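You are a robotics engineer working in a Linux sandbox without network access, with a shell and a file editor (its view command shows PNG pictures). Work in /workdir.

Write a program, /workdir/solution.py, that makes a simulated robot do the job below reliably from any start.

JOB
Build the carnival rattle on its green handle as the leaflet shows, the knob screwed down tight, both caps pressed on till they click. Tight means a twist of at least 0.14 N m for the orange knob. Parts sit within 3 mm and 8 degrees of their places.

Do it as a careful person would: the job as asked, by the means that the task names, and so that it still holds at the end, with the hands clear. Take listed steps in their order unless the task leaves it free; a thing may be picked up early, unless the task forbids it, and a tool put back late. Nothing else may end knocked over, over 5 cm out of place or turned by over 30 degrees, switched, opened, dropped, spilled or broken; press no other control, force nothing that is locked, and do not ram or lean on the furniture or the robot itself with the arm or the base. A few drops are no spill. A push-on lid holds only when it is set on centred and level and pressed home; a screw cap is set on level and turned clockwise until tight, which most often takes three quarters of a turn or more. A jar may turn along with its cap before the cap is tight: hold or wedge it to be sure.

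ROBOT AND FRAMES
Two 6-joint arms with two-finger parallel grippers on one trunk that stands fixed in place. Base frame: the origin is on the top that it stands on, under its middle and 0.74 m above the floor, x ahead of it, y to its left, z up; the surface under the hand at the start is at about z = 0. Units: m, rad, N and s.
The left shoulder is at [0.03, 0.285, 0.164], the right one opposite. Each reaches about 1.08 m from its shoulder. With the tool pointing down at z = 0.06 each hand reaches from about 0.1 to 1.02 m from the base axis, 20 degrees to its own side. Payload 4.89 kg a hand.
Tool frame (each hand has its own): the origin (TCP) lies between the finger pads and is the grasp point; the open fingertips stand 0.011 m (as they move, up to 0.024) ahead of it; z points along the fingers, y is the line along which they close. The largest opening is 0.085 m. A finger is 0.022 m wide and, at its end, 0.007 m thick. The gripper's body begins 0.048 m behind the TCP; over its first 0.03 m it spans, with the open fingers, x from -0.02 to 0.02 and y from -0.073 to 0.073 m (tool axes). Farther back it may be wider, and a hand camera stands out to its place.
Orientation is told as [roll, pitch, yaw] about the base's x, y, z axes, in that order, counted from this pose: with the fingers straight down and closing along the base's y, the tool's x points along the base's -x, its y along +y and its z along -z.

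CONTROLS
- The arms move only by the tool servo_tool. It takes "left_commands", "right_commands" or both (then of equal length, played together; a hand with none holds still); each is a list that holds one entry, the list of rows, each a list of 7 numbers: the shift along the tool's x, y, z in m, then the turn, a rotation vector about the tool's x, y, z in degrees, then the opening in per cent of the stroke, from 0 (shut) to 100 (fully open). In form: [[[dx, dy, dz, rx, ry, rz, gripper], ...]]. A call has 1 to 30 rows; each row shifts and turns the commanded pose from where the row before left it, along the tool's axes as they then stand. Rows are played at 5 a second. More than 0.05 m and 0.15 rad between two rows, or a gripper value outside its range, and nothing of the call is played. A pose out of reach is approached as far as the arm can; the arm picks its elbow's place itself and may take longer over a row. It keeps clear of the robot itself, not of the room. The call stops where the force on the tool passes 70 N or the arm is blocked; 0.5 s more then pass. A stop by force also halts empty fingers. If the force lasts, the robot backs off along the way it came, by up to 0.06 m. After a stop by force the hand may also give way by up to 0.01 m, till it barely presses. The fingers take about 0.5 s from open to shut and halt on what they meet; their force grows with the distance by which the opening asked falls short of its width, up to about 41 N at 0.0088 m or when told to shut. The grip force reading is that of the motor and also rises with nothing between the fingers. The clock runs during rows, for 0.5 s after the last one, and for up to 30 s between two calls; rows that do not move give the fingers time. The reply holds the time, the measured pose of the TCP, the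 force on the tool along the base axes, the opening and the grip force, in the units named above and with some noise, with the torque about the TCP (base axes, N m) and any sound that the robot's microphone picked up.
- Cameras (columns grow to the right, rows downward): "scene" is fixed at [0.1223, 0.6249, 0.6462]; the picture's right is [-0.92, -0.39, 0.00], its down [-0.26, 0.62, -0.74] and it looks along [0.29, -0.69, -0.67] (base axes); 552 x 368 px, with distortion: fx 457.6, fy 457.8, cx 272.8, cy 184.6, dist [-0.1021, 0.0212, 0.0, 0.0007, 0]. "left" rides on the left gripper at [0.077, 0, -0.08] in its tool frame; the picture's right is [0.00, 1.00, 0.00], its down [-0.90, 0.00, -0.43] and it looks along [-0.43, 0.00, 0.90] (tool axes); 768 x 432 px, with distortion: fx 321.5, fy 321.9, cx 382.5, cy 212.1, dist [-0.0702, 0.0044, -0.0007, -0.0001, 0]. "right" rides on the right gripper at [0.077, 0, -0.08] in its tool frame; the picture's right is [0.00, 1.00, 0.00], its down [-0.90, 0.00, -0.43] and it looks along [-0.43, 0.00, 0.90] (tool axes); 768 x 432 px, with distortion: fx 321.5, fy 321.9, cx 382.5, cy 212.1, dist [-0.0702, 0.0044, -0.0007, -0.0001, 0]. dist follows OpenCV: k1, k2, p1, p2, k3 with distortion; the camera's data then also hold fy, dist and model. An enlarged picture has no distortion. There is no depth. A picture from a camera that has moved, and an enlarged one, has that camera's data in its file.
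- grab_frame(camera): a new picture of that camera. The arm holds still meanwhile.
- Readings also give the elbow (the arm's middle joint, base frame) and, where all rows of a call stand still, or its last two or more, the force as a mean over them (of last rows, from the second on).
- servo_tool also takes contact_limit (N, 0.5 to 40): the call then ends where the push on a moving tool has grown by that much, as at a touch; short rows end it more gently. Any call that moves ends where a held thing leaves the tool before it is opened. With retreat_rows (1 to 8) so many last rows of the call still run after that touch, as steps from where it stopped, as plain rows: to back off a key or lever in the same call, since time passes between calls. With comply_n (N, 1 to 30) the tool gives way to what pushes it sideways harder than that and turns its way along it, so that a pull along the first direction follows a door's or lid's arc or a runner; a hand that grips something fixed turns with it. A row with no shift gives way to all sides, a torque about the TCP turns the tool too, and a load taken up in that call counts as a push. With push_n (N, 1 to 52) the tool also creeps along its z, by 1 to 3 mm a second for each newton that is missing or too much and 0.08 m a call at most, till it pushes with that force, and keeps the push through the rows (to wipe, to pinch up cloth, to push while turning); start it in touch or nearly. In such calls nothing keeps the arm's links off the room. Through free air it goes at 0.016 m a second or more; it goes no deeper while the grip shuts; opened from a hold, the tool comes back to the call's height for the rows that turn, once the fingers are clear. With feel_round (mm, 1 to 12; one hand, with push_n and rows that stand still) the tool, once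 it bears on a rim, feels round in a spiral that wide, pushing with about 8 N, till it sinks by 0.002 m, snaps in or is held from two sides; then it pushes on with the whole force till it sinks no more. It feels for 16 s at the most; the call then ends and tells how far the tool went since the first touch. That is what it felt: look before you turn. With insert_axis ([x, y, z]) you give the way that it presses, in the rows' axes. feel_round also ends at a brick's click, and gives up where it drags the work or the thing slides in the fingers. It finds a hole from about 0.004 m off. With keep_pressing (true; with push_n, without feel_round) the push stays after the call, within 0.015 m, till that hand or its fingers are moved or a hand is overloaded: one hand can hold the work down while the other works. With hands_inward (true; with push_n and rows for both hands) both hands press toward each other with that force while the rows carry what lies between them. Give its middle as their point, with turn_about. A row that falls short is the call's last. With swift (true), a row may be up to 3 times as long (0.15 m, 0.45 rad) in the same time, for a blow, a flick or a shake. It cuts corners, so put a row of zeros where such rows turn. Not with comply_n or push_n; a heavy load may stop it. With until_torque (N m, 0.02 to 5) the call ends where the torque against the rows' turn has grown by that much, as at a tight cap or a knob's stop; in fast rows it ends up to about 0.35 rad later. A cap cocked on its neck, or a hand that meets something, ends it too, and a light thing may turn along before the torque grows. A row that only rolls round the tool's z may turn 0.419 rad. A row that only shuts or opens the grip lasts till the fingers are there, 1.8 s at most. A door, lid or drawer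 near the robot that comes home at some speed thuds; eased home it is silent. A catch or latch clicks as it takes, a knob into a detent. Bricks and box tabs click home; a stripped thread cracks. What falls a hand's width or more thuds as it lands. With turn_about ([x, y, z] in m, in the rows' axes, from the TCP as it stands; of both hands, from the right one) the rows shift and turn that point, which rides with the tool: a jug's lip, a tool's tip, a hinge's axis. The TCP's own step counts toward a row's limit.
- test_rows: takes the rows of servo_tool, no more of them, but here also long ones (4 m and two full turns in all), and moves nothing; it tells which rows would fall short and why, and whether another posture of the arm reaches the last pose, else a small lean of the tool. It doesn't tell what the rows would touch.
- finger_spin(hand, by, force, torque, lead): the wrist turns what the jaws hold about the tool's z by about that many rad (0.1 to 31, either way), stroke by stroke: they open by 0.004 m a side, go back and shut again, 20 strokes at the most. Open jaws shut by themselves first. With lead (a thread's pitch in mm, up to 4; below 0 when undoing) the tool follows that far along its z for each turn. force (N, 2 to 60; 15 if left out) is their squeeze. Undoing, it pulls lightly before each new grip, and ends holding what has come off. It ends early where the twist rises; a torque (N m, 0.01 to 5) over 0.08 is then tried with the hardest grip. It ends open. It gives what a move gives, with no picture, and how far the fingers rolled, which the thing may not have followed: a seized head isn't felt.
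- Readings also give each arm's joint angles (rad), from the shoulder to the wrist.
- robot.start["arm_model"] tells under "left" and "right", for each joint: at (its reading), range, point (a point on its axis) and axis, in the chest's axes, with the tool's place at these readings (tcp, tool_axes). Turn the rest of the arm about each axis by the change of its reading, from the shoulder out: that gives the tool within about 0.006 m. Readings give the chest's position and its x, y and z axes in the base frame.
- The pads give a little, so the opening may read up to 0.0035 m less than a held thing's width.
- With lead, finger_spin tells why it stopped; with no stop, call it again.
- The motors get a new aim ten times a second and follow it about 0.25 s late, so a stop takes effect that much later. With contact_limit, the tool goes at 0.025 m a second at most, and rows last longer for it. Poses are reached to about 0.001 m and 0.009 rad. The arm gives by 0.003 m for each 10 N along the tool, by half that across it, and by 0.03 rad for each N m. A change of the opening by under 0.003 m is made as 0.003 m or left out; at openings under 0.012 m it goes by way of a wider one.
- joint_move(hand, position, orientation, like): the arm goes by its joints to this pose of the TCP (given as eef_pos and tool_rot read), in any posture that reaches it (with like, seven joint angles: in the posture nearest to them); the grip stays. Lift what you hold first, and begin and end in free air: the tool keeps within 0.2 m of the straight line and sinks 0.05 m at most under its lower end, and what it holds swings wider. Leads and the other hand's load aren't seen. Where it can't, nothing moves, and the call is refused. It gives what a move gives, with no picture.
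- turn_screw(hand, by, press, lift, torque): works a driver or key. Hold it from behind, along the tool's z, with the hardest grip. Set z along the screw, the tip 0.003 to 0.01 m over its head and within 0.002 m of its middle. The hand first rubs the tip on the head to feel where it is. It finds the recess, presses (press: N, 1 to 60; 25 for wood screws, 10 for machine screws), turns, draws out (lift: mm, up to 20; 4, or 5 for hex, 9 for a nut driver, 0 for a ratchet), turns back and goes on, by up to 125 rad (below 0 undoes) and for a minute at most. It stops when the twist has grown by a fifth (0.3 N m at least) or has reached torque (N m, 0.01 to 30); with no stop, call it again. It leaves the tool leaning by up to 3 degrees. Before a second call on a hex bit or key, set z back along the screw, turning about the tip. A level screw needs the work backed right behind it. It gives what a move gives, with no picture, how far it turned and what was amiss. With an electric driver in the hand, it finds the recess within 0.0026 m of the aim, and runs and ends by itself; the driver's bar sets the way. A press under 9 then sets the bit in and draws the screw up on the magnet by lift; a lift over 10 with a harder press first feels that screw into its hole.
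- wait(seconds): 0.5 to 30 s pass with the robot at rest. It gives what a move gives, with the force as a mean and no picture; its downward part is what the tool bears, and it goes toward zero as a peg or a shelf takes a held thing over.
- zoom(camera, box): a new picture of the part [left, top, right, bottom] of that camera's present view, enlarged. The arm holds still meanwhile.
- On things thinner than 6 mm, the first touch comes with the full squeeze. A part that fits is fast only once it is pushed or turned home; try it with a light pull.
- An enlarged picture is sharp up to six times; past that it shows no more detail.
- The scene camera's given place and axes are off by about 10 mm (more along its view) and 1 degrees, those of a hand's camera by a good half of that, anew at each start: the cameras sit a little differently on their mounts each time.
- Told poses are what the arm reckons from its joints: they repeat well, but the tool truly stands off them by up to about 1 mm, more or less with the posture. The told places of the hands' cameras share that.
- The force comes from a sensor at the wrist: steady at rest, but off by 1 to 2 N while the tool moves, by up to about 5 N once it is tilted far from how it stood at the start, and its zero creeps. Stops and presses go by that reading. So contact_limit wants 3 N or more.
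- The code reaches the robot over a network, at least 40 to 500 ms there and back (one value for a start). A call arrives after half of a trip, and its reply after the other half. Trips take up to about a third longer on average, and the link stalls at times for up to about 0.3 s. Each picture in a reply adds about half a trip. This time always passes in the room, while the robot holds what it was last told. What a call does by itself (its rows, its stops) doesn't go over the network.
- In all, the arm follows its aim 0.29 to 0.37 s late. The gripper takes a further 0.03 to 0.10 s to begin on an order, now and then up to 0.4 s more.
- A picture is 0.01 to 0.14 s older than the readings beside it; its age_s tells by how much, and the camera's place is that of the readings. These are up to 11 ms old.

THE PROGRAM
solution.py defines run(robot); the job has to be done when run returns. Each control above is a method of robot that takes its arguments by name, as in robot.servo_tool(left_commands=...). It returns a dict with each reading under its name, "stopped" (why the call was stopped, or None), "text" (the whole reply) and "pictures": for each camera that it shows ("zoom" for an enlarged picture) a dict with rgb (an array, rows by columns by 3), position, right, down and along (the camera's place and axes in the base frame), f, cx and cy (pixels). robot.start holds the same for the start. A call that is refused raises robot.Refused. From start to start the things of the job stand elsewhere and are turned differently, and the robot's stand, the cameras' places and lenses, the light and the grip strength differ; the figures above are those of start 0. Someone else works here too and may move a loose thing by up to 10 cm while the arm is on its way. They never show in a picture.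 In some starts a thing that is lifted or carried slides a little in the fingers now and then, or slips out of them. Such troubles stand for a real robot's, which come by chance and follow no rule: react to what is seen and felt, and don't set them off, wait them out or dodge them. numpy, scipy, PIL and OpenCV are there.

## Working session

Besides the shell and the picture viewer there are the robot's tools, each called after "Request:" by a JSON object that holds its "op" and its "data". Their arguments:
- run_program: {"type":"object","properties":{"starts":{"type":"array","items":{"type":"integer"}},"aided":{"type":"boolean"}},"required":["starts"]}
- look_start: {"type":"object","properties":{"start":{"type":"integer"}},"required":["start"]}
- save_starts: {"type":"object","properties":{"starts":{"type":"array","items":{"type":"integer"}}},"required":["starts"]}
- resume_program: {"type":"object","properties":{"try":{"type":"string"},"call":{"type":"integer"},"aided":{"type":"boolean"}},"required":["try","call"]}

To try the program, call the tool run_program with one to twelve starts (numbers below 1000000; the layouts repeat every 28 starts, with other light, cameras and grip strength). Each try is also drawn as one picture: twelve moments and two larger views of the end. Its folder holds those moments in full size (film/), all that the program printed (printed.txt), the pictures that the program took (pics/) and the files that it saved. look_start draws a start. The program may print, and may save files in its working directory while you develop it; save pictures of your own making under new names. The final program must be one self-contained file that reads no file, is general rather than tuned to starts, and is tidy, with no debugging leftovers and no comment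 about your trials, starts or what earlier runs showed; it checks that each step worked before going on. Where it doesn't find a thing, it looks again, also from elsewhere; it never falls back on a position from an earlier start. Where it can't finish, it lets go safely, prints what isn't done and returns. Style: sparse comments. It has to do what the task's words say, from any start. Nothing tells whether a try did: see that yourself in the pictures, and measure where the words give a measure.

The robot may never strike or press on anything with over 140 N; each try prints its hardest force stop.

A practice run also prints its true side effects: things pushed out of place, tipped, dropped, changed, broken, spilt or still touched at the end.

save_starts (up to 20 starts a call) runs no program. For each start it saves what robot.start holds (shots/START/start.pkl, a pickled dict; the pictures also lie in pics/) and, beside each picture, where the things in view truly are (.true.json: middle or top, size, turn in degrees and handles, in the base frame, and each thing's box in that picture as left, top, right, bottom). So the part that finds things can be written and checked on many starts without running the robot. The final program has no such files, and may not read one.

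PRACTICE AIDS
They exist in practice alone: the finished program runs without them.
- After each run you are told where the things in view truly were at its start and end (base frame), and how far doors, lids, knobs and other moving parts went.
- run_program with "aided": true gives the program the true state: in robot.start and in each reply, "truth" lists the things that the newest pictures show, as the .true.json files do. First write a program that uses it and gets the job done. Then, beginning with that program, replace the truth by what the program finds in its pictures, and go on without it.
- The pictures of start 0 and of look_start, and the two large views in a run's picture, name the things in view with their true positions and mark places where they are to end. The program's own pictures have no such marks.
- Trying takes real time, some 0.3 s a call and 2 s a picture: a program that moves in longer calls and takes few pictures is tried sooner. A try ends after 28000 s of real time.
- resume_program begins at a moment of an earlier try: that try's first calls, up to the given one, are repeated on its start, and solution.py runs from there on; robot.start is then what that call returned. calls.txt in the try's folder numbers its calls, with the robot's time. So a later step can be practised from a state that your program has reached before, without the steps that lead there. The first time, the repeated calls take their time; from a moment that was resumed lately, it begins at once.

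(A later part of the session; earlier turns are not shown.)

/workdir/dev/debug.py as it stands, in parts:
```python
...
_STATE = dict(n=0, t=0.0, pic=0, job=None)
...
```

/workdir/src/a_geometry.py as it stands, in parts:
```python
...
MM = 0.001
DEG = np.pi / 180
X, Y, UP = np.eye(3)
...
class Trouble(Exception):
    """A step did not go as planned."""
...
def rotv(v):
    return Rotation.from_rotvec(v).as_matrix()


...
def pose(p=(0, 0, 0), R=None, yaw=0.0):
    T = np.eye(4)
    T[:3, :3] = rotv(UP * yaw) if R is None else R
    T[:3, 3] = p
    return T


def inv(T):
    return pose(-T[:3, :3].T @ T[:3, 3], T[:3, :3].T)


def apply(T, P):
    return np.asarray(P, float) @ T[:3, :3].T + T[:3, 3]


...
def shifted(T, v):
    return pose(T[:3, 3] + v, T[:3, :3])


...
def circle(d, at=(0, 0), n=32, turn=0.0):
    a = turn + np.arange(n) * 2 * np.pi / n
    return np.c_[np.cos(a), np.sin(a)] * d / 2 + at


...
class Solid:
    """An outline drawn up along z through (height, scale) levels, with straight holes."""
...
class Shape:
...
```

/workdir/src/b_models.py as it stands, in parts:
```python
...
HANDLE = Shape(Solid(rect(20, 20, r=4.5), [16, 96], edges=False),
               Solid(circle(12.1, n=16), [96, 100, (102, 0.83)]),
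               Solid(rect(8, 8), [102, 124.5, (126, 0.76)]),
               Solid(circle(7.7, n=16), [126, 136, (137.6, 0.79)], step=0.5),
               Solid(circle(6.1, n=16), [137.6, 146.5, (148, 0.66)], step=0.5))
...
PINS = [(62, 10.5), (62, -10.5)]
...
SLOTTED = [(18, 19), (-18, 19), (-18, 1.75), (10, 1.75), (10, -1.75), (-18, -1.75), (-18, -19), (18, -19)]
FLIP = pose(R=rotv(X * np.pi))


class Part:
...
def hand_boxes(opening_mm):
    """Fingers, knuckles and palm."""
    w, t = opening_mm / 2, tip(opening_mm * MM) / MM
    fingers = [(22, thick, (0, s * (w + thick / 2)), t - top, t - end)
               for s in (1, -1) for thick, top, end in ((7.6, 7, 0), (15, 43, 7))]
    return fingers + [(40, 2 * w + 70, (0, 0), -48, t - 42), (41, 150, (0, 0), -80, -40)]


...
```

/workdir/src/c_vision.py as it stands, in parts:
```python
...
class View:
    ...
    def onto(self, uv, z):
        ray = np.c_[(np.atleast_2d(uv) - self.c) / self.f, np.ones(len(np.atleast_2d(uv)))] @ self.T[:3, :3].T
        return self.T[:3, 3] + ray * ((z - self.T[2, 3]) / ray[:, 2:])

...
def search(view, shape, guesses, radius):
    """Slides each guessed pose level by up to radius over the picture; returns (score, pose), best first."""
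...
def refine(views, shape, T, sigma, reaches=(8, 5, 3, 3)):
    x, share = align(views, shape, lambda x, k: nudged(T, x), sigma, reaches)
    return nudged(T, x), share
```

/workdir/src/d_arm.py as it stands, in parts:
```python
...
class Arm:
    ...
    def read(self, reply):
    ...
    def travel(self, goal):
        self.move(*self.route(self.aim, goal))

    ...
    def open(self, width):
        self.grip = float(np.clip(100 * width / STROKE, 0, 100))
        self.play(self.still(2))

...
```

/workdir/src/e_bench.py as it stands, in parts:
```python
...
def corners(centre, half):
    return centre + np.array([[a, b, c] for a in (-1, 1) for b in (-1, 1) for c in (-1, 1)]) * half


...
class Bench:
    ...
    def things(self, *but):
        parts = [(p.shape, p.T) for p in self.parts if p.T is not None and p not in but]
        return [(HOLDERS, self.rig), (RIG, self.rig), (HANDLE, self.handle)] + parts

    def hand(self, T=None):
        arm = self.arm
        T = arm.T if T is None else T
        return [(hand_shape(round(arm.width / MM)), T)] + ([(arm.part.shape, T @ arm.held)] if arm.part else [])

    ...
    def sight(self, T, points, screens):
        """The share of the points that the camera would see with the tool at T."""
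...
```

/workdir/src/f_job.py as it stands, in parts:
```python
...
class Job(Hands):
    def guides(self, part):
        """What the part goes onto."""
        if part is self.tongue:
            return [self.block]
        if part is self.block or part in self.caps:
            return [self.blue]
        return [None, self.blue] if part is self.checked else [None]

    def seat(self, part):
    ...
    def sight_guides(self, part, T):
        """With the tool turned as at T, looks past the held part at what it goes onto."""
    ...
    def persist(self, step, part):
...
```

```bash
cd /workdir && cat src/f_job.py
```

```text
# ---------------------------------------------------------------- handling

APPROACH = 0.07
STAND_OFF = 0.026


class Plan:
    def __init__(self, grasp, width, opening, cost):
        self.grasp, self.width, self.opening, self.cost = grasp, width, opening, cost
        self.goal = None


class Hands(Bench):
    """Plans grasps that touch nothing else, picks parts up and puts them aside."""

    def room(self, P, things):
        """The least distance of the points from the things, counted up to 8 mm; negative if too low or too far out."""
        Q = apply(inv(self.rig), P)
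        reach = max([BOARD.hi[1] + 0.015] + [apply(inv(self.rig) @ p.T, p.shape.corners)[:, 1].max() + 3 * MM
                                             for p in self.parts if p.T is not None])
        leaflet = (Q[:, 2] < 0.28) & (Q[:, 1] > reach + 0.5 * Q[:, 2])
        if leaflet.any() or Q[:, 2].min() < MM or BOARD.distance(Q).min() < MM:
            return -1.0
        gap, P = 8 * MM, P[Q[:, 2] < 0.18]
        for shape, T in things:
            L = apply(inv(T), P)
            L = L[np.all((L > shape.lo - gap) & (L < shape.hi + gap), 1)]
            if len(L):
                gap = min(gap, shape.distance(L).min())
        return gap

    def way_room(self, T, opening, things, load=()):
        """The room of the hand at T and, with its load, on its way out from there."""
        hand = hand_points(round(opening / MM))
        gap = self.room(apply(T, hand), things)
        out = backed(T, APPROACH)
        for S in [backed(T, 0.02), backed(T, 0.045), out] + [shifted(out, UP * z) for z in (0.035, 0.07)]:
            if gap > 0:
                gap = min(gap, self.room(apply(S, np.vstack([hand, *load])), things))
        return gap

    def grasps(self, part, straight):
        """Tool poses in the part's frame, each with its width and a cost."""
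        tilts = np.array([0] if straight else [0, 6, -6, 10, -10, 14, -14, 21, -21, 32, -32, 45, -45]) * DEG
        slides = np.array([0] if straight else [0, 2.5, -2.5, 5, -5, 8, -8]) * MM
        upright = pose() if part.T[2, 2] > 0 else FLIP
        for heading, width, x, low, top in part.grips:
            closing = rotv(UP * heading) @ X
            for tilt, slide in product(tilts, slides):
                along = rotv(closing * tilt) @ -UP
                R = np.stack([np.cross(closing, along), closing, along], 1)
                corner = min(low, part.shape.lo[2] + 1.8 * MM) if tilt else low
                tips = np.r_[x, 0, corner + 11 * MM * abs(R[2, 0])] + slide * R[:, 0] * [1, 1, 0]
                held = top - (tips[2] - slide * R[2, 0])
                if held > 3.9 * MM and (abs(slide) < 6 * MM or slide * R[2, 0] > MM):
                    cost = 2 * abs(tilt) + 50 * abs(slide) + 10 * abs(abs(x) - abs(part.grips[0][2]))
                    yield upright @ pose(tips - along * tip(width), R), width, cost + max(0, 1 - held / (6 * MM))

    def awkward(self, T):
        """A cost for wrist turns far from the middle of the range, and for leaning."""
        turn = abs(self.arm.heading(T) + self.arm.side * np.pi / 4)
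        return 0.1 * turn ** 2 + (turn > 140 * DEG) + max(0, angle(T[:3, 2], -UP) - 0.3)

    def picks(self, part, straight, things, most=24):
        """The best ways to take hold of the part where it lies."""
        top = apply(part.T, part.shape.points[::8])
        options = [(cost + self.awkward(part.T @ G), G, width) for G, width, cost in self.grasps(part, straight)]
        plans = []
        for cost, G, width in sorted(options, key=lambda o: o[0]):
            if len(plans) >= most:
                break
            for spare in (5 * MM, 3 * MM):
                load = [apply(inv(G), part.shape.points[::6] * 0.8)]
                gap = self.way_room(part.T @ G, width + 2 * spare, things, load)
                if gap > 2 * MM:
                    seen = self.sight(backed(part.T @ G, STAND_OFF), top, things)
                    cost += (8 * MM - gap + 5 * MM - spare) / (8 * MM) + 1 - seen
                    plans.append(Plan(G, width, width + 2 * spare, cost))
                    break
        return plans

    def plan(self, part, goals, straight):
        """The best grasp with which either arm can bring the part to one of the goals, or None."""
        things = self.things(part)
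        first = self.nearer(part.T[:3, 3])
        for arm in (first, self.left if first is self.right else self.right):
            self.use(arm)
            pairs = [(plan.cost + self.awkward(goal @ plan.grasp), plan, goal)
                     for plan in self.picks(part, straight, things) for goal in goals
                     if (goal @ plan.grasp)[2, 2] < -0.6]
            tests = 0
            for _, plan, goal in sorted(pairs, key=lambda p: p[0]):
                pick, put = part.T @ plan.grasp, goal @ plan.grasp
                if self.way_room(shifted(put, 3 * MM * UP), plan.width + 6 * MM, things) < 1.5 * MM:
                    continue
                out, over = backed(pick, APPROACH), shifted(put, UP * APPROACH)
                if arm.reaches(arm.route(arm.aim, out) + [pick, out] + arm.route(out, over) + [put]):
                    plan.goal = goal
                    return plan
                tests += 1
                if tests > 20:
                    break
        return None

    def pick(self, part, plan):
        arm = self.arm
        arm.open(plan.opening)
        arm.travel(backed(part.T @ plan.grasp, APPROACH))
        arm.move(backed(part.T @ plan.grasp, STAND_OFF), step=5 * MM, contact_limit=6)
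        if self.sight(arm.T, apply(part.T, part.shape.points), self.hand() + self.things(part)) > 0.3:
            doubt = (0.6 * MM, 0.3 * DEG) if abs(part.T[2, 2]) > 0.999 else (1.5 * MM, 2 * DEG)
            if not self.identify(part, [(part.T, doubt)], 5 * MM):
                raise Trouble(f'the {part.name} is no longer where it was')
        T = part.T @ plan.grasp
        arm.settle(backed(T, STAND_OFF), np.zeros((1, 3)), 0.6 * MM)
        if not arm.attempt(T, step=3 * MM, contact_limit=6):
            arm.attempt(backed(T, APPROACH))
            part.T = None
            raise Trouble(f'the fingers met something beside the {part.name}')
        arm.open(0)
        if not -4 * MM < arm.width - plan.width < 2.5 * MM:
            arm.open(plan.opening)
            arm.attempt(backed(T, APPROACH))
            part.T = None
            raise Trouble(f'the fingers did not get the {part.name}')
        arm.part, arm.held, part.T = part, inv(arm.T) @ part.T, None
        arm.move(backed(T, 0.02), step=5 * MM)
        arm.move(backed(T, APPROACH), step=0.02)

    def measure_hold(self):
        """Sees how the part sits in the fingers."""
        arm, part = self.arm, self.arm.part
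        view = arm.view(apply(arm.T @ arm.held, corners((part.shape.lo + part.shape.hi) / 2,
                                                        (part.shape.hi - part.shape.lo) / 2 + 5 * MM)))
        view.screens = self.hand()[:1]
        sigma = [2 * MM, MM, 2 * MM, DEG, 3 * DEG, 1e-4 if part.turns > 12 else 2 * DEG]
        best, best_share = None, 0.55
        for pitch in (0, 4, -4, 9, -9, 15, -15, 22, -22, 30, -30):
            guess = arm.T @ nudged(arm.held, np.r_[0, 0, 0, Y * pitch * DEG])
            for _, T in search(view, part.shape, [guess], 8 * MM if pitch else 3 * MM):
                start = inv(arm.T) @ T
                x, share = align([view], part.shape, lambda x, k: arm.T @ nudged(start, x), sigma, (14, 10, 6, 4, 3, 3))
                if share > best_share:
                    best, best_share = nudged(start, x), share
            if best_share > 0.8:
                break
        if best is None:
            raise Trouble(f'the {part.name} is not seen in the fingers')
        arm.held = best

    def release(self):
        """Lets go and backs out along the fingers."""
        arm = self.arm
        part, part.T = arm.part, arm.T @ arm.held
        arm.part = None
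        arm.open(arm.width + 8 * MM)
        arm.move(backed(arm.aim, 0.02), step=5 * MM)
        arm.move(backed(arm.aim, APPROACH - 0.02))

    def to_come(self, parts):
        return [(p.shape, self.rig @ p.seat) for p in parts]

    def free_spot(self, part, near):
        """A place on the board with room all round, close to the given point."""
        grid = np.stack(np.meshgrid(np.arange(-0.2, 0.31, 0.01), np.arange(-0.03, 0.141, 0.01), [0.0]), -1).reshape(-1, 3)
        grid = grid[np.all(np.minimum(grid - BOARD.lo, BOARD.hi - grid)[:, :2] > part.radius + 0.01, 1)]
        P = apply(self.rig, grid)
        gap = np.full(len(P), 0.045)
        for shape, T in self.things(part) + self.to_come(self.parts):
            for z, wide in ((0.021, 0), (0.017, 0), (0.055, 0.02), (0.1, 0.035)):
                d = shape.distance(apply(inv(T), P + UP * z))
                gap = np.minimum(gap, np.where(d < 0.1, d - part.radius - wide * (shape.hi[2] > 0.05), 1))
        return grid[np.argmax(gap - 0.03 * np.linalg.norm(P - near, axis=1))] + UP * (BOARD_TOP - part.shape.lo[2])

    def put_down(self, goal):
        arm = self.arm
        arm.travel(shifted(goal @ inv(arm.held), UP * 0.05))
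        self.measure_hold()
        T = goal @ inv(arm.held)
        arm.move(shifted(T, UP * 0.008))
        arm.attempt(shifted(T, UP * 0.3 * MM), step=2 * MM, contact_limit=5)
        self.release()

    def set_aside(self, part):
        """Moves a part to a free place, upright, where it can be taken straight from above."""
        spot = self.free_spot(part, part.T[:3, 3])
        goals = [self.rig @ pose(spot, yaw=a * DEG) for a in range(0, 360, 30)]
        plan = self.plan(part, goals, straight=False)
        if plan is None:
            return False
        self.pick(part, plan)
        self.put_down(plan.goal)
        return True


# ---------------------------------------------------------------- building

class Job(Hands):
    def guides(self, part):
        """What the part goes onto."""
        if part is self.tongue:
            return [self.block]
        if part is self.block or part in self.caps:
            return [self.blue]
        return [None, self.blue] if part is self.checked else [None]

    def seat(self, part):
        guide = self.guides(part)[0]
        if guide:
            frame = guide.T @ inv(guide.seat)
            at = apply(frame, part.seat[:3, 3])
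            return pose(at, yaw=yaw_of(frame))
        axis = apply(self.handle, (0, 0, 0.14)) * [1, 1, 0] + UP * self.handle[2, 3]
        yaw = yaw_of(self.handle)
        if part is self.blue or part is self.checked:
            far = apply(self.rig, X * 0.118) if part is self.blue else apply(self.blue.T, (0.062, 0, 0.038))
            yaw = np.arctan2(*(far - axis)[1::-1])
        return pose(axis, yaw=yaw) @ part.seat

    def sight_guides(self, part, T):
        """With the tool turned as at T, looks past the held part at what it goes onto."""
        arm = self.arm
        points = []
        for guide in self.guides(part):
            P = apply(guide.T, guide.shape.points) if guide else apply(self.handle, HANDLE.points)
            points.append(P[P[:, 2] > part.entry - 0.012][::3])
        points = np.vstack(points)
        T = shifted(T, UP * (0.185 - apply(T @ arm.held, part.shape.corners)[:, 2].min()))
        options = [T @ pose((x, y, 0)) for x in (0, -0.03, -0.06) for y in (0, 0.02, -0.02, 0.04, -0.04)]
        arm.travel(max(options, key=lambda S: self.sight(S, points, self.hand(S)) - 2 * np.linalg.norm((S - T)[:3, 3])))
        low = points * [1, 1, 0] + UP * 0.1
        view = arm.view(np.vstack([corners(P, 0.02) for P in np.vstack([points, low])[::5]]))
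        for guide in self.guides(part):
            shape, S = (guide.shape, guide.T) if guide else (HANDLE, self.handle)
            view.screens = self.hand() + [t for t in self.things() if t[0] is not shape]
            sigma = [MM, MM, 0.4 * MM, 0.2 * DEG, 0.2 * DEG, DEG]
            fits = [refine([view], shape, G, sigma, (8, 5, 3, 3)) for G in [S] + [G for _, G in search(view, shape, [S], 3 * MM)]]
            S, share = max(fits, key=lambda f: f[1])
            if share < 0.45:
                raise Trouble(f'the place for the {part.name} is not seen as it should be')
            if guide:
                guide.T = S
            else:
                self.handle = S

    def line_up(self, part, alike):
        """Brings the held part just over its place; returns the tool's pose with the part seated."""
        arm = self.arm
        self.sight_guides(part, self.seat(part) @ alike @ inv(arm.held))
        self.measure_hold()
        T = self.seat(part) @ alike @ inv(arm.held)
        over = shifted(T, UP * (part.entry + 5 * MM - part.seat[2, 3] - part.shape.lo[2]))
        arm.move(shifted(over, UP * 0.015), over)
        ends = np.outer([-0.7, 0.7], X * part.shape.hi[0])
        arm.settle(over, apply(arm.held, ends), 0.25 * MM if part is self.tongue else 0.4 * MM)
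        return T

    def lower(self, z, limit, step=2 * MM):
        """Goes straight down to the height z unless something is met; returns how far it is short."""
        arm = self.arm
        for _ in range(3):
            if arm.T[2, 3] - z < 0.6 * MM:
                break
            if not arm.attempt(shifted(arm.aim, UP * (z - arm.T[2, 3])), step=step, contact_limit=limit):
                break
        return arm.T[2, 3] - z

    def slip_on(self, part, T):
        spare = 1.2 * MM if part is self.washer else 0.3 * MM
        if self.lower(T[2, 3] + spare, 10) > 1.5 * MM:
            raise Trouble(f'the {part.name} did not go on')
        self.release()

    def confirm(self, part):
        view = self.picture(apply(part.T, corners(0, part.shape.hi + 8 * MM)), part)
        T, share = refine([view], part.shape, part.T, [MM, MM, 2 * MM, DEG, DEG, DEG], (12, 8, 5, 3, 3))
        print(part.name, 'confirm', round(share, 2), offset(T, self.seat(part))[:3] / MM)
        part.T, part.fitted = T, True

    def fetch(self, part):
        for _ in range(2):
            plan = self.plan(part, [self.seat(part) @ A for A in part.alike], straight=True)
            if plan or not self.set_aside(part):
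                break
        if plan is None:
            raise Trouble(f'the {part.name} cannot be taken')
        self.alike = inv(self.seat(part)) @ plan.goal
        self.pick(part, plan)

    def fit(self, part):
        if self.arm.part is not part:
            self.fetch(part)
        T = self.line_up(part, self.alike)
        if part is self.knob:
            raise RuntimeError('knob')
        self.slip_on(part, T)
        self.confirm(part)

    def clear_site(self, part):
        """Sets a part aside if the growing rattle would shut it in."""
        earlier = self.parts[:self.parts.index(part)]
        things = self.things(part, *earlier) + self.to_come(earlier)
        if min([p.cost for p in self.picks(part, True, things, 8)], default=9) > 1.2:
            self.set_aside(part)

    def recover(self):
        arm = self.arm
        if arm.part and arm.width < 1.5 * MM:
            arm.part = None
        arm.attempt(backed(arm.T, 0.02), step=5 * MM)
        arm.attempt(backed(arm.aim, APPROACH - 0.02))

    def persist(self, step, part):
        for _ in range(4):
            try:
                if self.arm.part is None:
                    self.scan()
                    if part.T is None:
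                        raise Trouble(f'the {part.name} was not found')
                return step(part)
            except Trouble as why:
                print('Trying again:', why)
                self.recover()
        raise Trouble(f'the {part.name} is not fitted')

    def build(self):
        if self.rig is None:
            self.use(self.right)
            self.find_rig()
            self.calibrate()
            self.use(self.left)
            self.calibrate()
        todo = [p for p in self.parts if not p.fitted]
        for part in todo:
            self.persist(self.clear_site, part)
        for part in todo:
            self.persist(self.fit, part)


def run(robot):
    try:
        Job(robot).build()
    except Trouble as why:
        print('Not done:', why)
```

```bash
cd /workdir && cat dev/debug.py dev/build.py dev/v.py dev/lib.py dev/plan1.py
```

```text
# ---- development only
import pickle, os, time, traceback
np.set_printoptions(suppress=True, linewidth=200, precision=2)
_LOG = open('log.txt', 'w')
_STATE = dict(n=0, t=0.0, pic=0, job=None)
def _log(*a):
    print(f'[{_STATE["n"]} {_STATE["t"]:.0f}s]', *a, file=_LOG); _LOG.flush()
_print = print
def print(*a, **k):
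    if k: return _print(*a, **k)
    _log('PRINT', *a); _print(f'[{_STATE["n"]}]', *a)
class _Spy:
    def __init__(s, robot): s._r = robot; s.start = robot.start; s.Refused = robot.Refused
    def __getattr__(s, name):
        f = getattr(s._r, name)
        def call(**k):
            _STATE['n'] += 1
            r = f(**k)
            _STATE['t'] = r.get('time_s', _STATE['t'])
            if name == 'test_rows':
                if 'every row' not in r['text']: _log('test_rows', r['text'][:160].replace('\n', ' '))
            elif name not in ('zoom', 'grab_frame'):
                h = k.get('hand') or ('left' if 'left_commands' in k else 'right' if 'right_commands' in k else _STATE['job'].arm.name)
                extra = [l for l in r['text'].split('\n') if not l.startswith(('left', 'right', 'time_s', 'chest'))]
                opts = {a: b for a, b in k.items() if 'commands' not in a}
                _log(' ', name[:5], h[0], len(k.get(h + '_commands', [[]])[0]), opts or '', 'p', np.array(r[h + '_eef_pos']) * 1e3, 'r', np.degrees(r[h + '_tool_rot']).round(1),
                     'F', np.array(r[h + '_wrist_force']), 'M', np.array(r[h + '_wrist_torque']), 'w', r[h + '_grip_width'], r['stopped'] or '', ' | '.join(extra)[:400])
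            return r
        return call
_views = []
_align = align
def align(views, shape, place, sigma, reaches=(10, 6, 4, 3), x=None):
    x, share = _align(views, shape, place, sigma, reaches, x)
    v = views[0]
    v.fits = getattr(v, 'fits', {})
    if share >= v.fits.get(id(shape), (0, 0, -1))[2]: v.fits[id(shape)] = (shape, place(x, 0), share)
    return x, share
def _flush():
    while _views:
        n, tag, v = _views.pop(0)
        im = np.clip(v.rgb * 1.25, 0, 255).astype(np.uint8); txt = f'{n} {tag}'
        for shape, T, share in getattr(v, 'fits', {}).values():
            txt += f' {share:.2f}'
            i, uv, _, rim = seen_edges(v, shape, T)
            for (a, b), r in zip(uv, rim): cv2.circle(im, (int(a * 16), int(b * 16)), 14, (0, 255, 0) if r else (0, 255, 255), -1, cv2.LINE_AA, 4)
            J = _STATE['job']
            _log('   fit', n, tag, round(share, 2), len(i), (apply(inv(J.rig), T[:3, 3]) * 1e3, np.degrees(logr(inv(J.rig) @ T))) if J.rig is not None else '')
        cv2.putText(im, txt, (5, 18), 0, 0.6, (255, 255, 0), 2)
        cv2.imwrite(f'v{n:04d}.jpg', im[..., ::-1], [1, 85])
        _VIEWS[n] = dict(tag=tag, T=v.T, f=v.f, c=v.c, tool=v.tool, w=v.w, state=v.state)
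_VIEWS = {}
def _snapshot(J):
    return dict(rig=J.rig, handle=J.handle, arm=J.arm and J.arm.name,
                parts=[{k: v for k, v in p.__dict__.items() if k in ('T', 'fitted')} for p in J.parts],
                arms=[dict(aim=a.aim, grip=a.grip, mount=a.mount, held=a.held, part=a.part and J.parts.index(a.part),
                           lens=dict({k: v for k, v in a.lens.items() if k != 'rgb'}, shape=a.lens['rgb'].shape)) for a in (J.left, J.right)])
_view = Arm.view
def _spy_view(self, points=None):
    _flush()
    v = _view(self, points)
    v.tool, v.w, v.state = self.T, self.width, _snapshot(_STATE['job'])
    _views.append((_STATE['n'], '/'.join(_STACK[-2:]), v))
    return v
Arm.view = _spy_view
_STACK, _SNAPS = [], {}
def _trace(cls, name):
    f = getattr(cls, name)
    def g(self, *a, **k):
        _flush()
        tag = name + ''.join(':' + x.name for x in a if hasattr(x, 'name'))
        _STACK.append(tag); _log('>' * len(_STACK), tag); _SNAPS[_STATE['n']] = _snapshot(self)
        try:
            r = f(self, *a, **k)
            _flush()
            if isinstance(r, Plan): _log('plan', self.arm.name, 'cost', round(r.cost, 2), 'pick', round(self.arm.heading(a[0].T @ r.grasp) / DEG), 'lean', round(angle((a[0].T @ r.grasp)[:3, 2], -UP) / DEG), 'put', round(self.arm.heading(r.goal @ r.grasp) / DEG), 'open', r.opening - r.width)
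            if name == 'measure_hold': _log('held', self.arm.held[:3, 3] * 1e3, 'axis', np.degrees(self.arm.held[:2, 2]))
            if name == 'calibrate': _log('mount', self.arm.mount[:3, 3] * 1e3, 'rig', self.rig[:3, 3] * 1e3, yaw_of(self.rig) / DEG)
            return r
        except Trouble as e:
            if not hasattr(e, 'seen'): e.seen = 1; _log('TROUBLE', e)
            raise
        finally: _STACK.pop()
    setattr(cls, name, g)
for _n in ('find_rig calibrate scan identify plan pick measure_hold release put_down set_aside sight_guides line_up slip_on confirm fit clear_site '
           'screw_on press_on recover slot_in finish').split():
    if hasattr(Job, _n): _trace(Job, _n)
_init = Job.__init__
def _spy_init(self, robot):
    _STATE['job'] = self
    S = globals().get('RESUME')
    if S:
        robot.start = dict(robot.start, pictures={n: dict(a['lens'], rgb=np.zeros(a['lens']['shape'])) for n, a in zip(('left', 'right'), S['arms'])})
    _init(self, robot)
    if S:
        _STATE['n'] = S['n']
        self.rig, self.handle, self.arm = S['rig'], S['handle'], S['arm'] and getattr(self, S['arm'])
        for p, d in zip(self.parts, S['parts']): p.__dict__.update(d)
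        for a, d in zip((self.left, self.right), S['arms']):
            a.__dict__.update({k: v for k, v in d.items() if k != 'lens'}); a.part = None if d['part'] is None else self.parts[d['part']]
Job.__init__ = _spy_init
_run = run
def run(robot):
    t = time.process_time()
    try:
        globals().get('experiment', _run)(_Spy(robot))
    except Exception:
        print(traceback.format_exc()[-900:])
    _flush(); _SNAPS[_STATE['n']] = _snapshot(_STATE['job'])
    pickle.dump(dict(views=_VIEWS, snaps=_SNAPS), open('debug.pkl', 'wb'))
    print('end', round(_STATE['t']), 's, cpu', round(time.process_time() - t))
import sys,glob,pickle,base64,argparse
a=argparse.ArgumentParser();a.add_argument('--final',action='store_true');a.add_argument('--resume',nargs=2);a.add_argument('--exp');a=a.parse_args()
s=''.join(open(f).read() for f in sorted(glob.glob('/workdir/src/*.py')))
if not a.final:
    s+=open('/workdir/dev/debug.py').read()
    if a.resume:
        S=pickle.load(open(f'/workdir/runs/{a.resume[0]}/debug.pkl','rb'))['snaps'][int(a.resume[1])];S['n']=int(a.resume[1])
        s+=f'import base64\nRESUME = pickle.loads(base64.b64decode({base64.b64encode(pickle.dumps(S))!r}))\n'
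    if a.exp: s+=open(a.exp).read()
open('/workdir/solution.py','w').write(s);compile(s,'solution.py','exec');print(len(s.split('\n')),'lines')
import sys,glob
sys.path.insert(0,'/workdir/dev');from mont import mont
run=sys.argv[1];lo,hi=int(sys.argv[2]),int(sys.argv[3]);c=int(sys.argv[4]) if len(sys.argv)>4 else 3
f=[x for x in sorted(glob.glob(f'/workdir/runs/{run}/v*.jpg')) if lo<=int(x[-8:-4])<=hi]
mont(f,cols=c,scale=min(1,2/c),label=False)
import pickle,glob,sys,os,json,time
for _f in sorted(glob.glob('/workdir/src/*.py')): exec(compile(open(_f).read(),_f,'exec'))
np.set_printoptions(suppress=True,linewidth=200,precision=2)
def overlay(view,items,scale=1):
    im=np.clip(view.rgb*1.3,0,255).astype(np.uint8)
    if scale!=1: im=cv2.resize(im,None,fx=scale,fy=scale,interpolation=cv2.INTER_CUBIC)
    for shape,T in items:
        i,uv,n,rim=seen_edges(view,shape,T)
        for (u,v),r in zip((uv+.5)*scale-.5,rim): cv2.circle(im,(int(u*16),int(v*16)),14,(0,255,0) if r else (0,255,255),-1,cv2.LINE_AA,4)
    return im
def save(ims,cols=2,out='/tmp/m.png'):
    ims=list(ims)
    H=max(i.shape[0] for i in ims);W=max(i.shape[1] for i in ims)
    ims=[np.pad(i,((0,H-i.shape[0]),(0,W-i.shape[1]),(0,0))) for i in ims]
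    while len(ims)%cols: ims.append(ims[0]*0)
    cv2.imwrite(out,np.vstack([np.hstack(ims[i:i+cols]) for i in range(0,len(ims),cols)])[...,::-1])
class FakeRobot:
    class Refused(Exception): pass
    def __init__(s,n=0): s.start=pickle.load(open(f'/workdir/shots/{n}/start.pkl','rb'))
exec(open('/workdir/dev/lib.py').read())
sys.path.insert(0,'/workdir');from show_truth import load
NAMES=dict(zip(['blue side plate','yellow cog','purple slotted block','thin wooden tongue','red checked side plate','white washer','orange knob'],range(7)))
def world(n):
    J=Job(FakeRobot(n));T=load(n);ref=[t for t in T if t['name']=='thin wooden tongue']
    H=np.array(ref[0]['centre'][:2])+[-0.13,0.055] if ref else np.array([t for t in T if t['name']=='red checked side plate'][0]['centre'][:2])+[-0.13,0.243]
    J.rig=J.handle=pose([*H,0],yaw=-np.pi/2);k=7
    for t in T:
        if t['name']=='pink cap': p=J.parts[k];k+=1
        elif t['name'] in NAMES: p=J.parts[NAMES[t['name']]]
        else: continue
        ax=Y if abs(t['centre'][0]-H[0]-.19)<.01 else -X
        p.T=pose(t['centre'],rotv(ax*t['tilt']*DEG)@rotv(UP*t['yaw']*DEG))
    for p in J.parts:
        if p.home is not None: p.T=J.rig@p.home
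    J.use=lambda a:setattr(J,'arm',a);J.arm=J.left
    for a in(J.left,J.right): a.reaches=lambda w:True
    return J
if __name__=='__main__':
  for n in map(int,sys.argv[1:]):
    J=world(n);out=[];t=time.time()
    def desc(p,plan): return f'{J.arm.name[0]}{J.arm.heading(p.T@plan.grasp)/DEG:.0f}/{angle((p.T@plan.grasp)[:3,2],-UP)/DEG:.0f} c{plan.cost:.1f}' if plan else 'NONE'
    def pick(p,plan): out.append(f'ASIDE {p.name} {desc(p,plan)} to {apply(inv(J.rig),plan.goal[:3,3])[:2]*1e3}');J.cur=p
    J.pick=pick;J.put_down=lambda g:setattr(J.cur,'T',g)
    sa=J.set_aside
    def sa2(p):
        r=sa(p)
        if not r: out.append('CANNOT ASIDE '+p.name)
        return r
    J.set_aside=sa2
    J.clear_site()
    for p in J.parts:
        if p.T is None: p.T=J.seat(p);continue
        seat=J.seat(p);plan=J.plan(p,[seat@A for A in p.alike],True)
        if plan is None or plan.cost>.9: out.append(f'{p.name} {desc(p,plan)}')
        p.T=plan.goal if plan else seat
    print(n,f'{time.time()-t:.0f}s',' | '.join(out))
```

```bash
cd /workdir && ls runs/011_start0 | head -80; tail -40 runs/011_start0/log.txt | cut -c1-220; python3 dev/v.py 011_start0 120 170 3
```

```text
calls.txt
debug.pkl
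film
film.png
log.txt
pics
printed.txt
solution.py
v0004.jpg
v0007.jpg
v0009.jpg
v0011.jpg
v0013.jpg
v0015.jpg
v0019.jpg
v0021.jpg
v0023.jpg
v0025.jpg
v0027.jpg
v0030.jpg
v0031.jpg
v0032.jpg
v0033.jpg
v0034.jpg
v0035.jpg
v0036.jpg
v0037.jpg
v0038.jpg
v0039.jpg
v0050.jpg
v0051.jpg
v0059.jpg
v0066.jpg
v0074.jpg
v0075.jpg
v0082.jpg
v0088.jpg
v0095.jpg
v0096.jpg
v0105.jpg
v0111.jpg
v0119.jpg
v0120.jpg
v0127.jpg
v0132.jpg
v0140.jpg
v0144.jpg
v0148.jpg
v0152.jpg
[140 282s]    fit 140 line_up:checked plate/sight_guides:checked plate 0.74 190 (array([1.47, 0.88, 0.05]), array([-0.05,  0.09, -0.15]))
[140 282s]    fit 140 line_up:checked plate/sight_guides:checked plate 0.38 98 (array([60.89,  1.12, 99.59]), array([ 0.03, -0.02,  0.14]))
[140 282s] > recover
[141 284s]   servo r 5  p [278.9 -27.2 223.9] r [-0.3  0.1 89.8] F [0.5 0.  0.2] M [0.01 0.07 0.  ] w 0.0375  
[142 286s]   servo r 3  p [279.  -27.  274.1] r [-0.3  0.2 89.8] F [0.1 0.4 0.3] M [-0.06  0.01  0.01] w 0.0375  
[142 286s] > fit:checked plate
[142 286s] >> line_up:checked plate
[142 286s] >>> sight_guides:checked plate
[143 288s]   servo r 4  p [278.2 -28.9 204.6] r [-0.3  0.1 89.8] F [0.8 0.9 1.2] M [-0.13  0.12  0.01] w 0.0375  
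[144 288s] TROUBLE the place for the checked plate is not seen as it should be
[144 288s] PRINT Trying again: the place for the checked plate is not seen as it should be
[144 288s]    fit 144 line_up:checked plate/sight_guides:checked plate 0.78 183 (array([1.9 , 1.07, 0.06]), array([-0.06,  0.06, -0.15]))
[144 288s]    fit 144 line_up:checked plate/sight_guides:checked plate 0.37 97 (array([60.89,  1.3 , 99.6 ]), array([ 0.02, -0.03,  0.18]))
[144 288s] > recover
[145 290s]   servo r 6  p [278.2 -28.8 224.7] r [-0.3  0.1 89.8] F [0.3 0.5 0.7] M [-0.08  0.05  0.01] w 0.0375  
[146 292s]   servo r 3  p [278.2 -28.7 274.5] r [-0.3  0.1 89.8] F [0.  1.  0.2] M [-0.14  0.    0.  ] w 0.0375  
[146 292s] > fit:checked plate
[146 292s] >> line_up:checked plate
[146 292s] >>> sight_guides:checked plate
[147 294s]   servo r 4  p [278.9 -29.2 204.1] r [-0.3  0.1 89.8] F [0.3 1.  0.8] M [-0.14  0.04  0.01] w 0.0375  
[148 294s] TROUBLE the place for the checked plate is not seen as it should be
[148 294s] PRINT Trying again: the place for the checked plate is not seen as it should be
[148 294s]    fit 148 line_up:checked plate/sight_guides:checked plate 0.71 181 (array([1.8 , 0.97, 0.07]), array([-0.04,  0.05, -0.16]))
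[148 294s]    fit 148 line_up:checked plate/sight_guides:checked plate 0.37 96 (array([60.89,  1.2 , 99.6 ]), array([ 0.02, -0.03,  0.14]))
[148 294s] > recover
[149 296s]   servo r 5  p [279.1 -29.3 224.5] r [-0.3  0.1 89.8] F [0.2 1.3 0.3] M [-0.18  0.03  0.  ] w 0.0375  
[150 298s]   servo r 3  p [278.6 -29.2 274.3] r [-0.3  0.1 89.8] F [0.5 1.6 0.9] M [-0.23  0.09  0.  ] w 0.0375  
[150 298s] > fit:checked plate
[150 298s] >> line_up:checked plate
[150 298s] >>> sight_guides:checked plate
[151 299s]   servo r 4  p [278.3 -29.5 204.4] r [-0.3  0.2 89.8] F [-1.2  0.9  1. ] M [-0.12 -0.17  0.01] w 0.0375  
[152 299s] TROUBLE the place for the checked plate is not seen as it should be
[152 299s] PRINT Trying again: the place for the checked plate is not seen as it should be
[152 299s]    fit 152 line_up:checked plate/sight_guides:checked plate 0.72 177 (array([1.86, 1.11, 0.05]), array([-0.05,  0.06, -0.16]))
[152 299s]    fit 152 line_up:checked plate/sight_guides:checked plate 0.37 96 (array([58.15,  1.21, 99.56]), array([ 0.03, -0.02,  0.14]))
[152 299s] > recover
[153 302s]   servo r 6  p [278.1 -29.6 224.1] r [-0.3  0.1 89.8] F [0.  1.  0.8] M [-0.15  0.01  0.01] w 0.0375  
[154 304s]   servo r 3  p [278.5 -29.3 274.2] r [-0.3  0.1 89.8] F [0.  1.1 0.5] M [-0.17 -0.01  0.  ] w 0.0375  
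[154 304s] PRINT Not done: the checked plate is not fitted
[154 304s] PRINT end 304 s, cpu 11
```

View /workdir/start0/pics/000_scene.png

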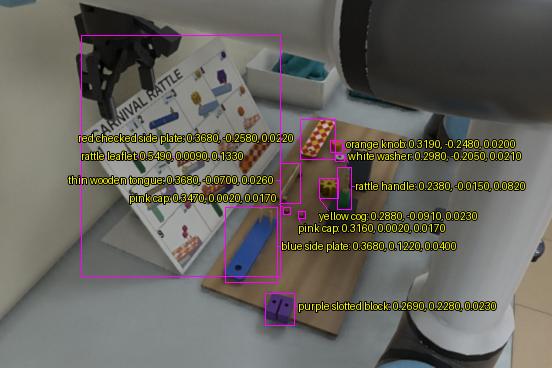

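```bash
cd /workdir && python3 dev/v.py 011_start0 111 140 2
```

```text
(no output)
```

View /tmp/m.png

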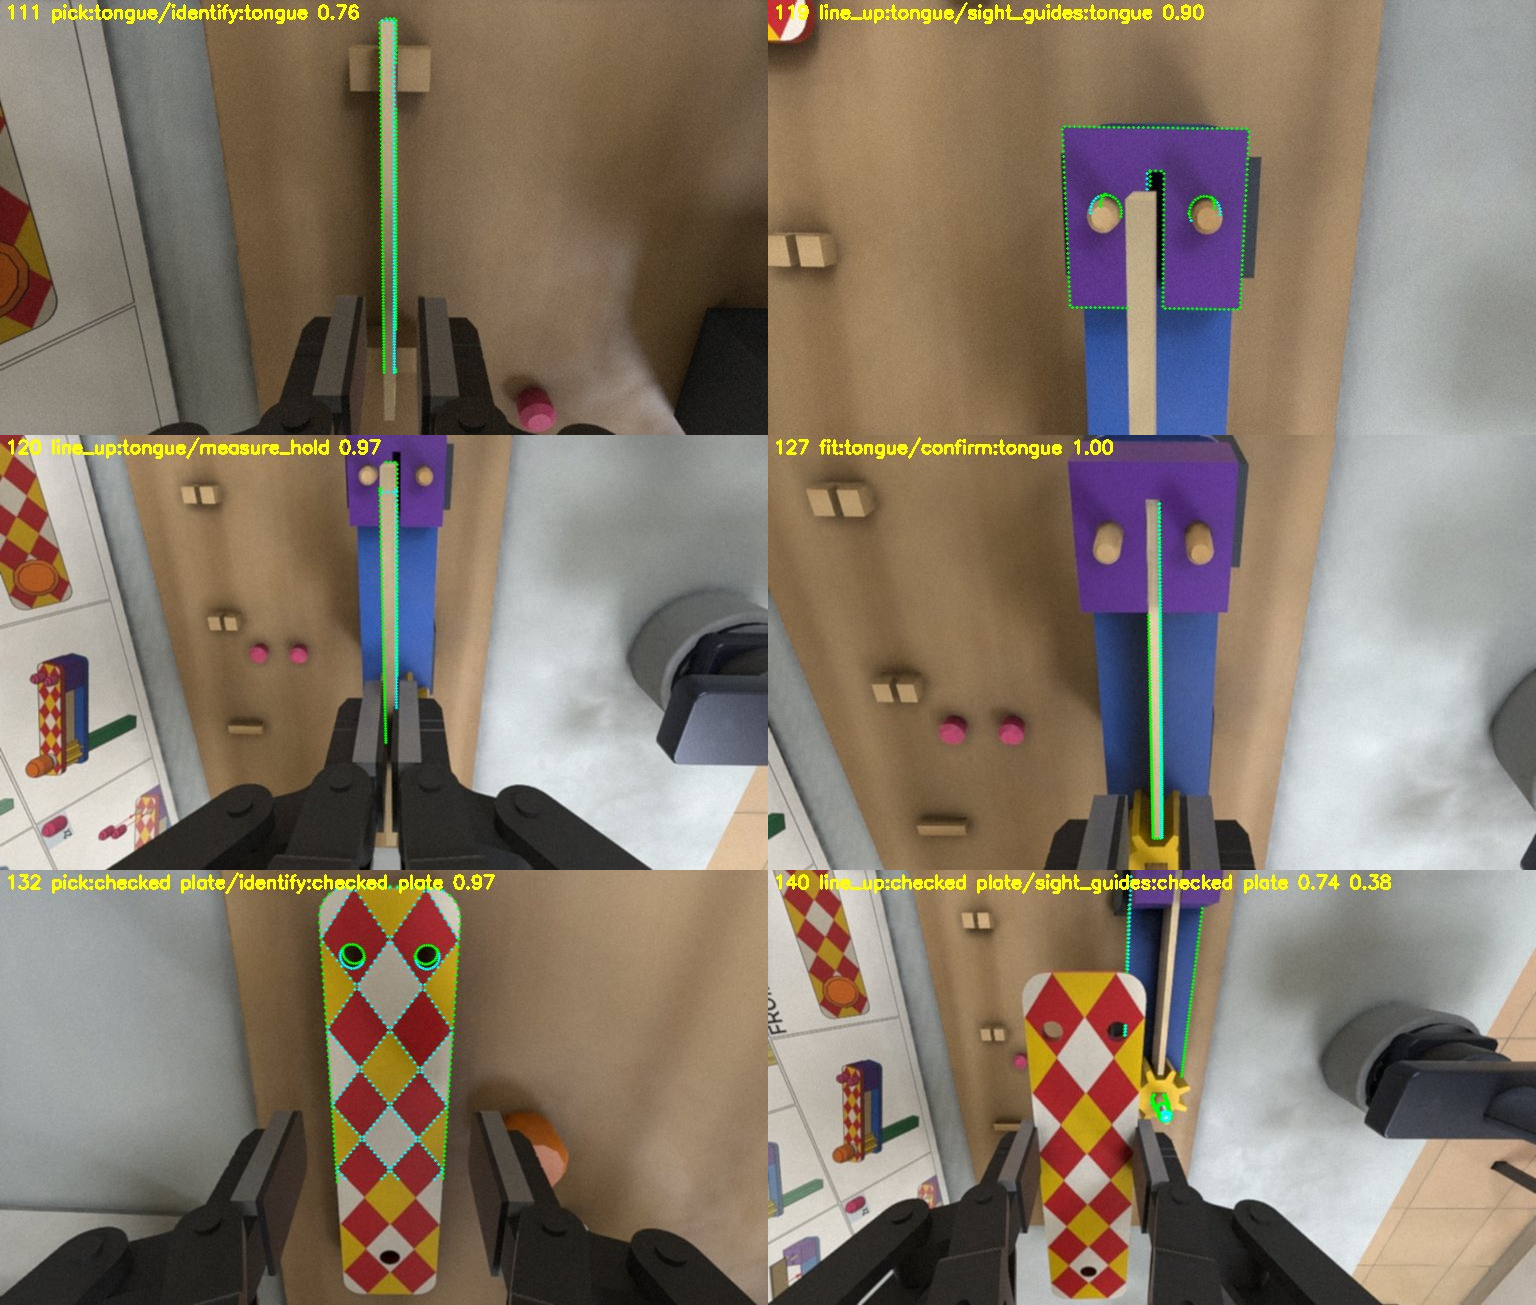

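```bash
cd /workdir && python3 - <<'E'
import re
p='src/b_models.py';s=open(p).read()
s=s.replace("""    return fingers + [(40, 2 * w + 70, (0, 0), -48, t - 42), (41, 150, (0, 0), -80, -40)]
""","""    knuckles = [(40, 0.4 * w + 35, (0, s * (0.8 * w + 17.5)), -48, t - 42) for s in (1, -1)]
    return fingers + knuckles + [(41, 150, (0, 0), -80, -44)]
""")
s=s.replace("""FLIP = pose(R=rotv(X * np.pi))
""","""FLIP = pose(R=rotv(X * np.pi))
PIN_TIPS = Shape(*[Solid(circle(6.05, at, n=24), [27, 37.2, (39.2, 0.73)], step=0.5) for at in PINS])
""")
open(p,'w').write(s)
p='src/f_job.py';s=open(p).read()
a=s.index("    def sight_guides");b=s.index("    def line_up")
s=s[:a]+'''    def sight_guide(self, part, guide, T):
        """With the tool turned as at T, looks past the held part at what it goes onto."""
        arm = self.arm
        shape, S = (guide.shape, guide.T) if guide else (HANDLE, self.handle)
        others = [t for t in self.things() if t[0] is not shape]
        if guide is self.blue and self.block.fitted:
            shape = PIN_TIPS
        points = apply(S, shape.points)
        points = points[points[:, 2] > part.entry - 0.012][::3]
        T = shifted(T, UP * (0.185 - apply(T @ arm.held, part.shape.corners)[:, 2].min()))
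        options = [T @ pose((x, y, 0)) for x in (0, 0.03, -0.03, -0.06) for y in (0, 0.02, -0.02, 0.035, -0.035)]
        around = np.vstack([points + d * 2 * MM for d in (X, -X, Y, -Y)])
        arm.travel(max(options, key=lambda G: self.sight(G, around, self.hand(G)) - 2 * np.linalg.norm((G - T)[:3, 3])))
        low = points * [1, 1, 0] + UP * 0.1
        view = arm.view(np.vstack([corners(P, 0.02) for P in np.vstack([points, low])[::5]]))
        view.screens = self.hand() + others
        sigma = [MM, MM, 0.4 * MM, 0.2 * DEG, 0.2 * DEG, 0.2 * DEG if shape is PIN_TIPS else DEG]
        fits = [refine([view], shape, G, sigma, (8, 5, 3, 3)) for G in [S] + [G for _, G in search(view, shape, [S], 3 * MM)]]
        S, share = max(fits, key=lambda f: f[1])
        if share < 0.45:
            raise Trouble(f'the place for the {part.name} is not seen as it should be')
        if guide:
            guide.T = S
        else:
            self.handle = S

'''+s[b:]
s=s.replace("""        self.sight_guides(part, self.seat(part) @ alike @ inv(arm.held))
""","""        for guide in self.guides(part):
            self.sight_guide(part, guide, self.seat(part) @ alike @ inv(arm.held))
""")
open(p,'w').write(s)
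p='dev/debug.py';s=open(p).read()
s=s.replace("sight_guides","sight_guide")
s=s.replace("return dict(rig=J.rig,","return dict(extra={k: v for k, v in J.__dict__.items() if k in ('alike',)}, rig=J.rig,")
s=s.replace("        _STATE['n'] = S['n']\n","        _STATE['n'] = S['n']; self.__dict__.update(S.get('extra', {'alike': pose()}))\n")
open(p,'w').write(s)
E
cat > dev/exp1.py <<'E'
def experiment(robot):
    J = Job(robot)
    for part in J.parts:
        if not part.fitted:
            J.persist(J.fit, part)
E
python3 dev/build.py --resume 011_start0 138 --exp dev/exp1.py; sed -n 136,140p runs/011_start0/calls.txt | cut -c1-150
```

```text
1302 lines
136 274.9 s servo_tool
137 276.8 s servo_tool
138 278.5 s servo_tool
139 281.8 s servo_tool
140 282.0 s zoom
```

Request:
{"op": "resume_program", "data": {"try": "011_start0", "call": 138}}

```text
start 0: the program ran to its end; ended at 357 s after 47 calls; force stops 0; side effects: ra knob is still touched; picture: runs/012_start0/film.png
truly, at the start (base frame, m): blue side plate middle [0.368, 0.122, 0.04], turned -90.0 degrees; yellow cog middle [0.288, -0.091, 0.023], turned -177.0 degrees; purple slotted block middle [0.269, 0.228, 0.023], turned -84.0 degrees; thin wooden tongue middle [0.368, -0.07, 0.026], turned -90.0 degrees; red checked side plate middle [0.368, -0.258, 0.022], turned -90.0 degrees; white washer middle [0.298, -0.205, 0.021], turned -90.0 degrees; orange knob middle [0.319, -0.248, 0.02], turned 16.0 degrees; pink cap middle [0.347, 0.002, 0.017], turned 171.0 degrees; pink cap middle [0.316, 0.002, 0.017], turned 161.0 degrees; rattle leaflet middle [0.549, 0.009, 0.133], turned -92.0 degrees; rattle handle middle [0.238, -0.015, 0.082], turned -90.0 degrees
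truly, at the end (base frame, m): blue side plate middle [0.238, -0.074, 0.117], turned -90.0 degrees; yellow cog middle [0.238, -0.016, 0.114], turned 0.0 degrees; purple slotted block middle [0.239, -0.135, 0.114], turned -90.0 degrees; red checked side plate middle [0.238, -0.074, 0.13], turned -89.0 degrees; white washer middle [0.238, -0.017, 0.135], turned -135.0 degrees; orange knob middle [0.238, -0.016, 0.162], turned -1.0 degrees; pink cap middle [0.347, 0.002, 0.017], turned 171.0 degrees; pink cap middle [0.316, 0.002, 0.017], turned 161.0 degrees; rattle handle middle [0.238, -0.016, 0.082], turned -90.0 degrees; rattle work board middle [0.293, -0.07, 0.05], turned -90.0 degrees; rattle leaflet middle [0.549, 0.009, 0.133], turned -92.0 degrees
[149] checked plate confirm 0.99 [0.26 0.18 0.68]
[170] washer confirm 0.89 [-0.22 -0.56  0.72]
[185] Traceback (most recent call last):
  File "solution.py", line 1289, in run
    globals().get('experiment', _run)(_Spy(robot))
    ~~~~~~~~~~~~~~~~~~~~~~~~~~~~~~~~~^^^^^^^^^^^^^
  File "solution.py", line 1301, in experiment
    J.persist(J.fit, part)
    ~~~~~~~~~^^^^^^^^^^^^^
  File "solution.py", line 1158, in persist
    return step(part)
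  File "solution.py", line 1257, in g
    r = f(self, *a, **k)
  File "solution.py", line 1133, in fit
    raise RuntimeError('knob')
RuntimeError: knob

[185] end 357 s, cpu 2
```

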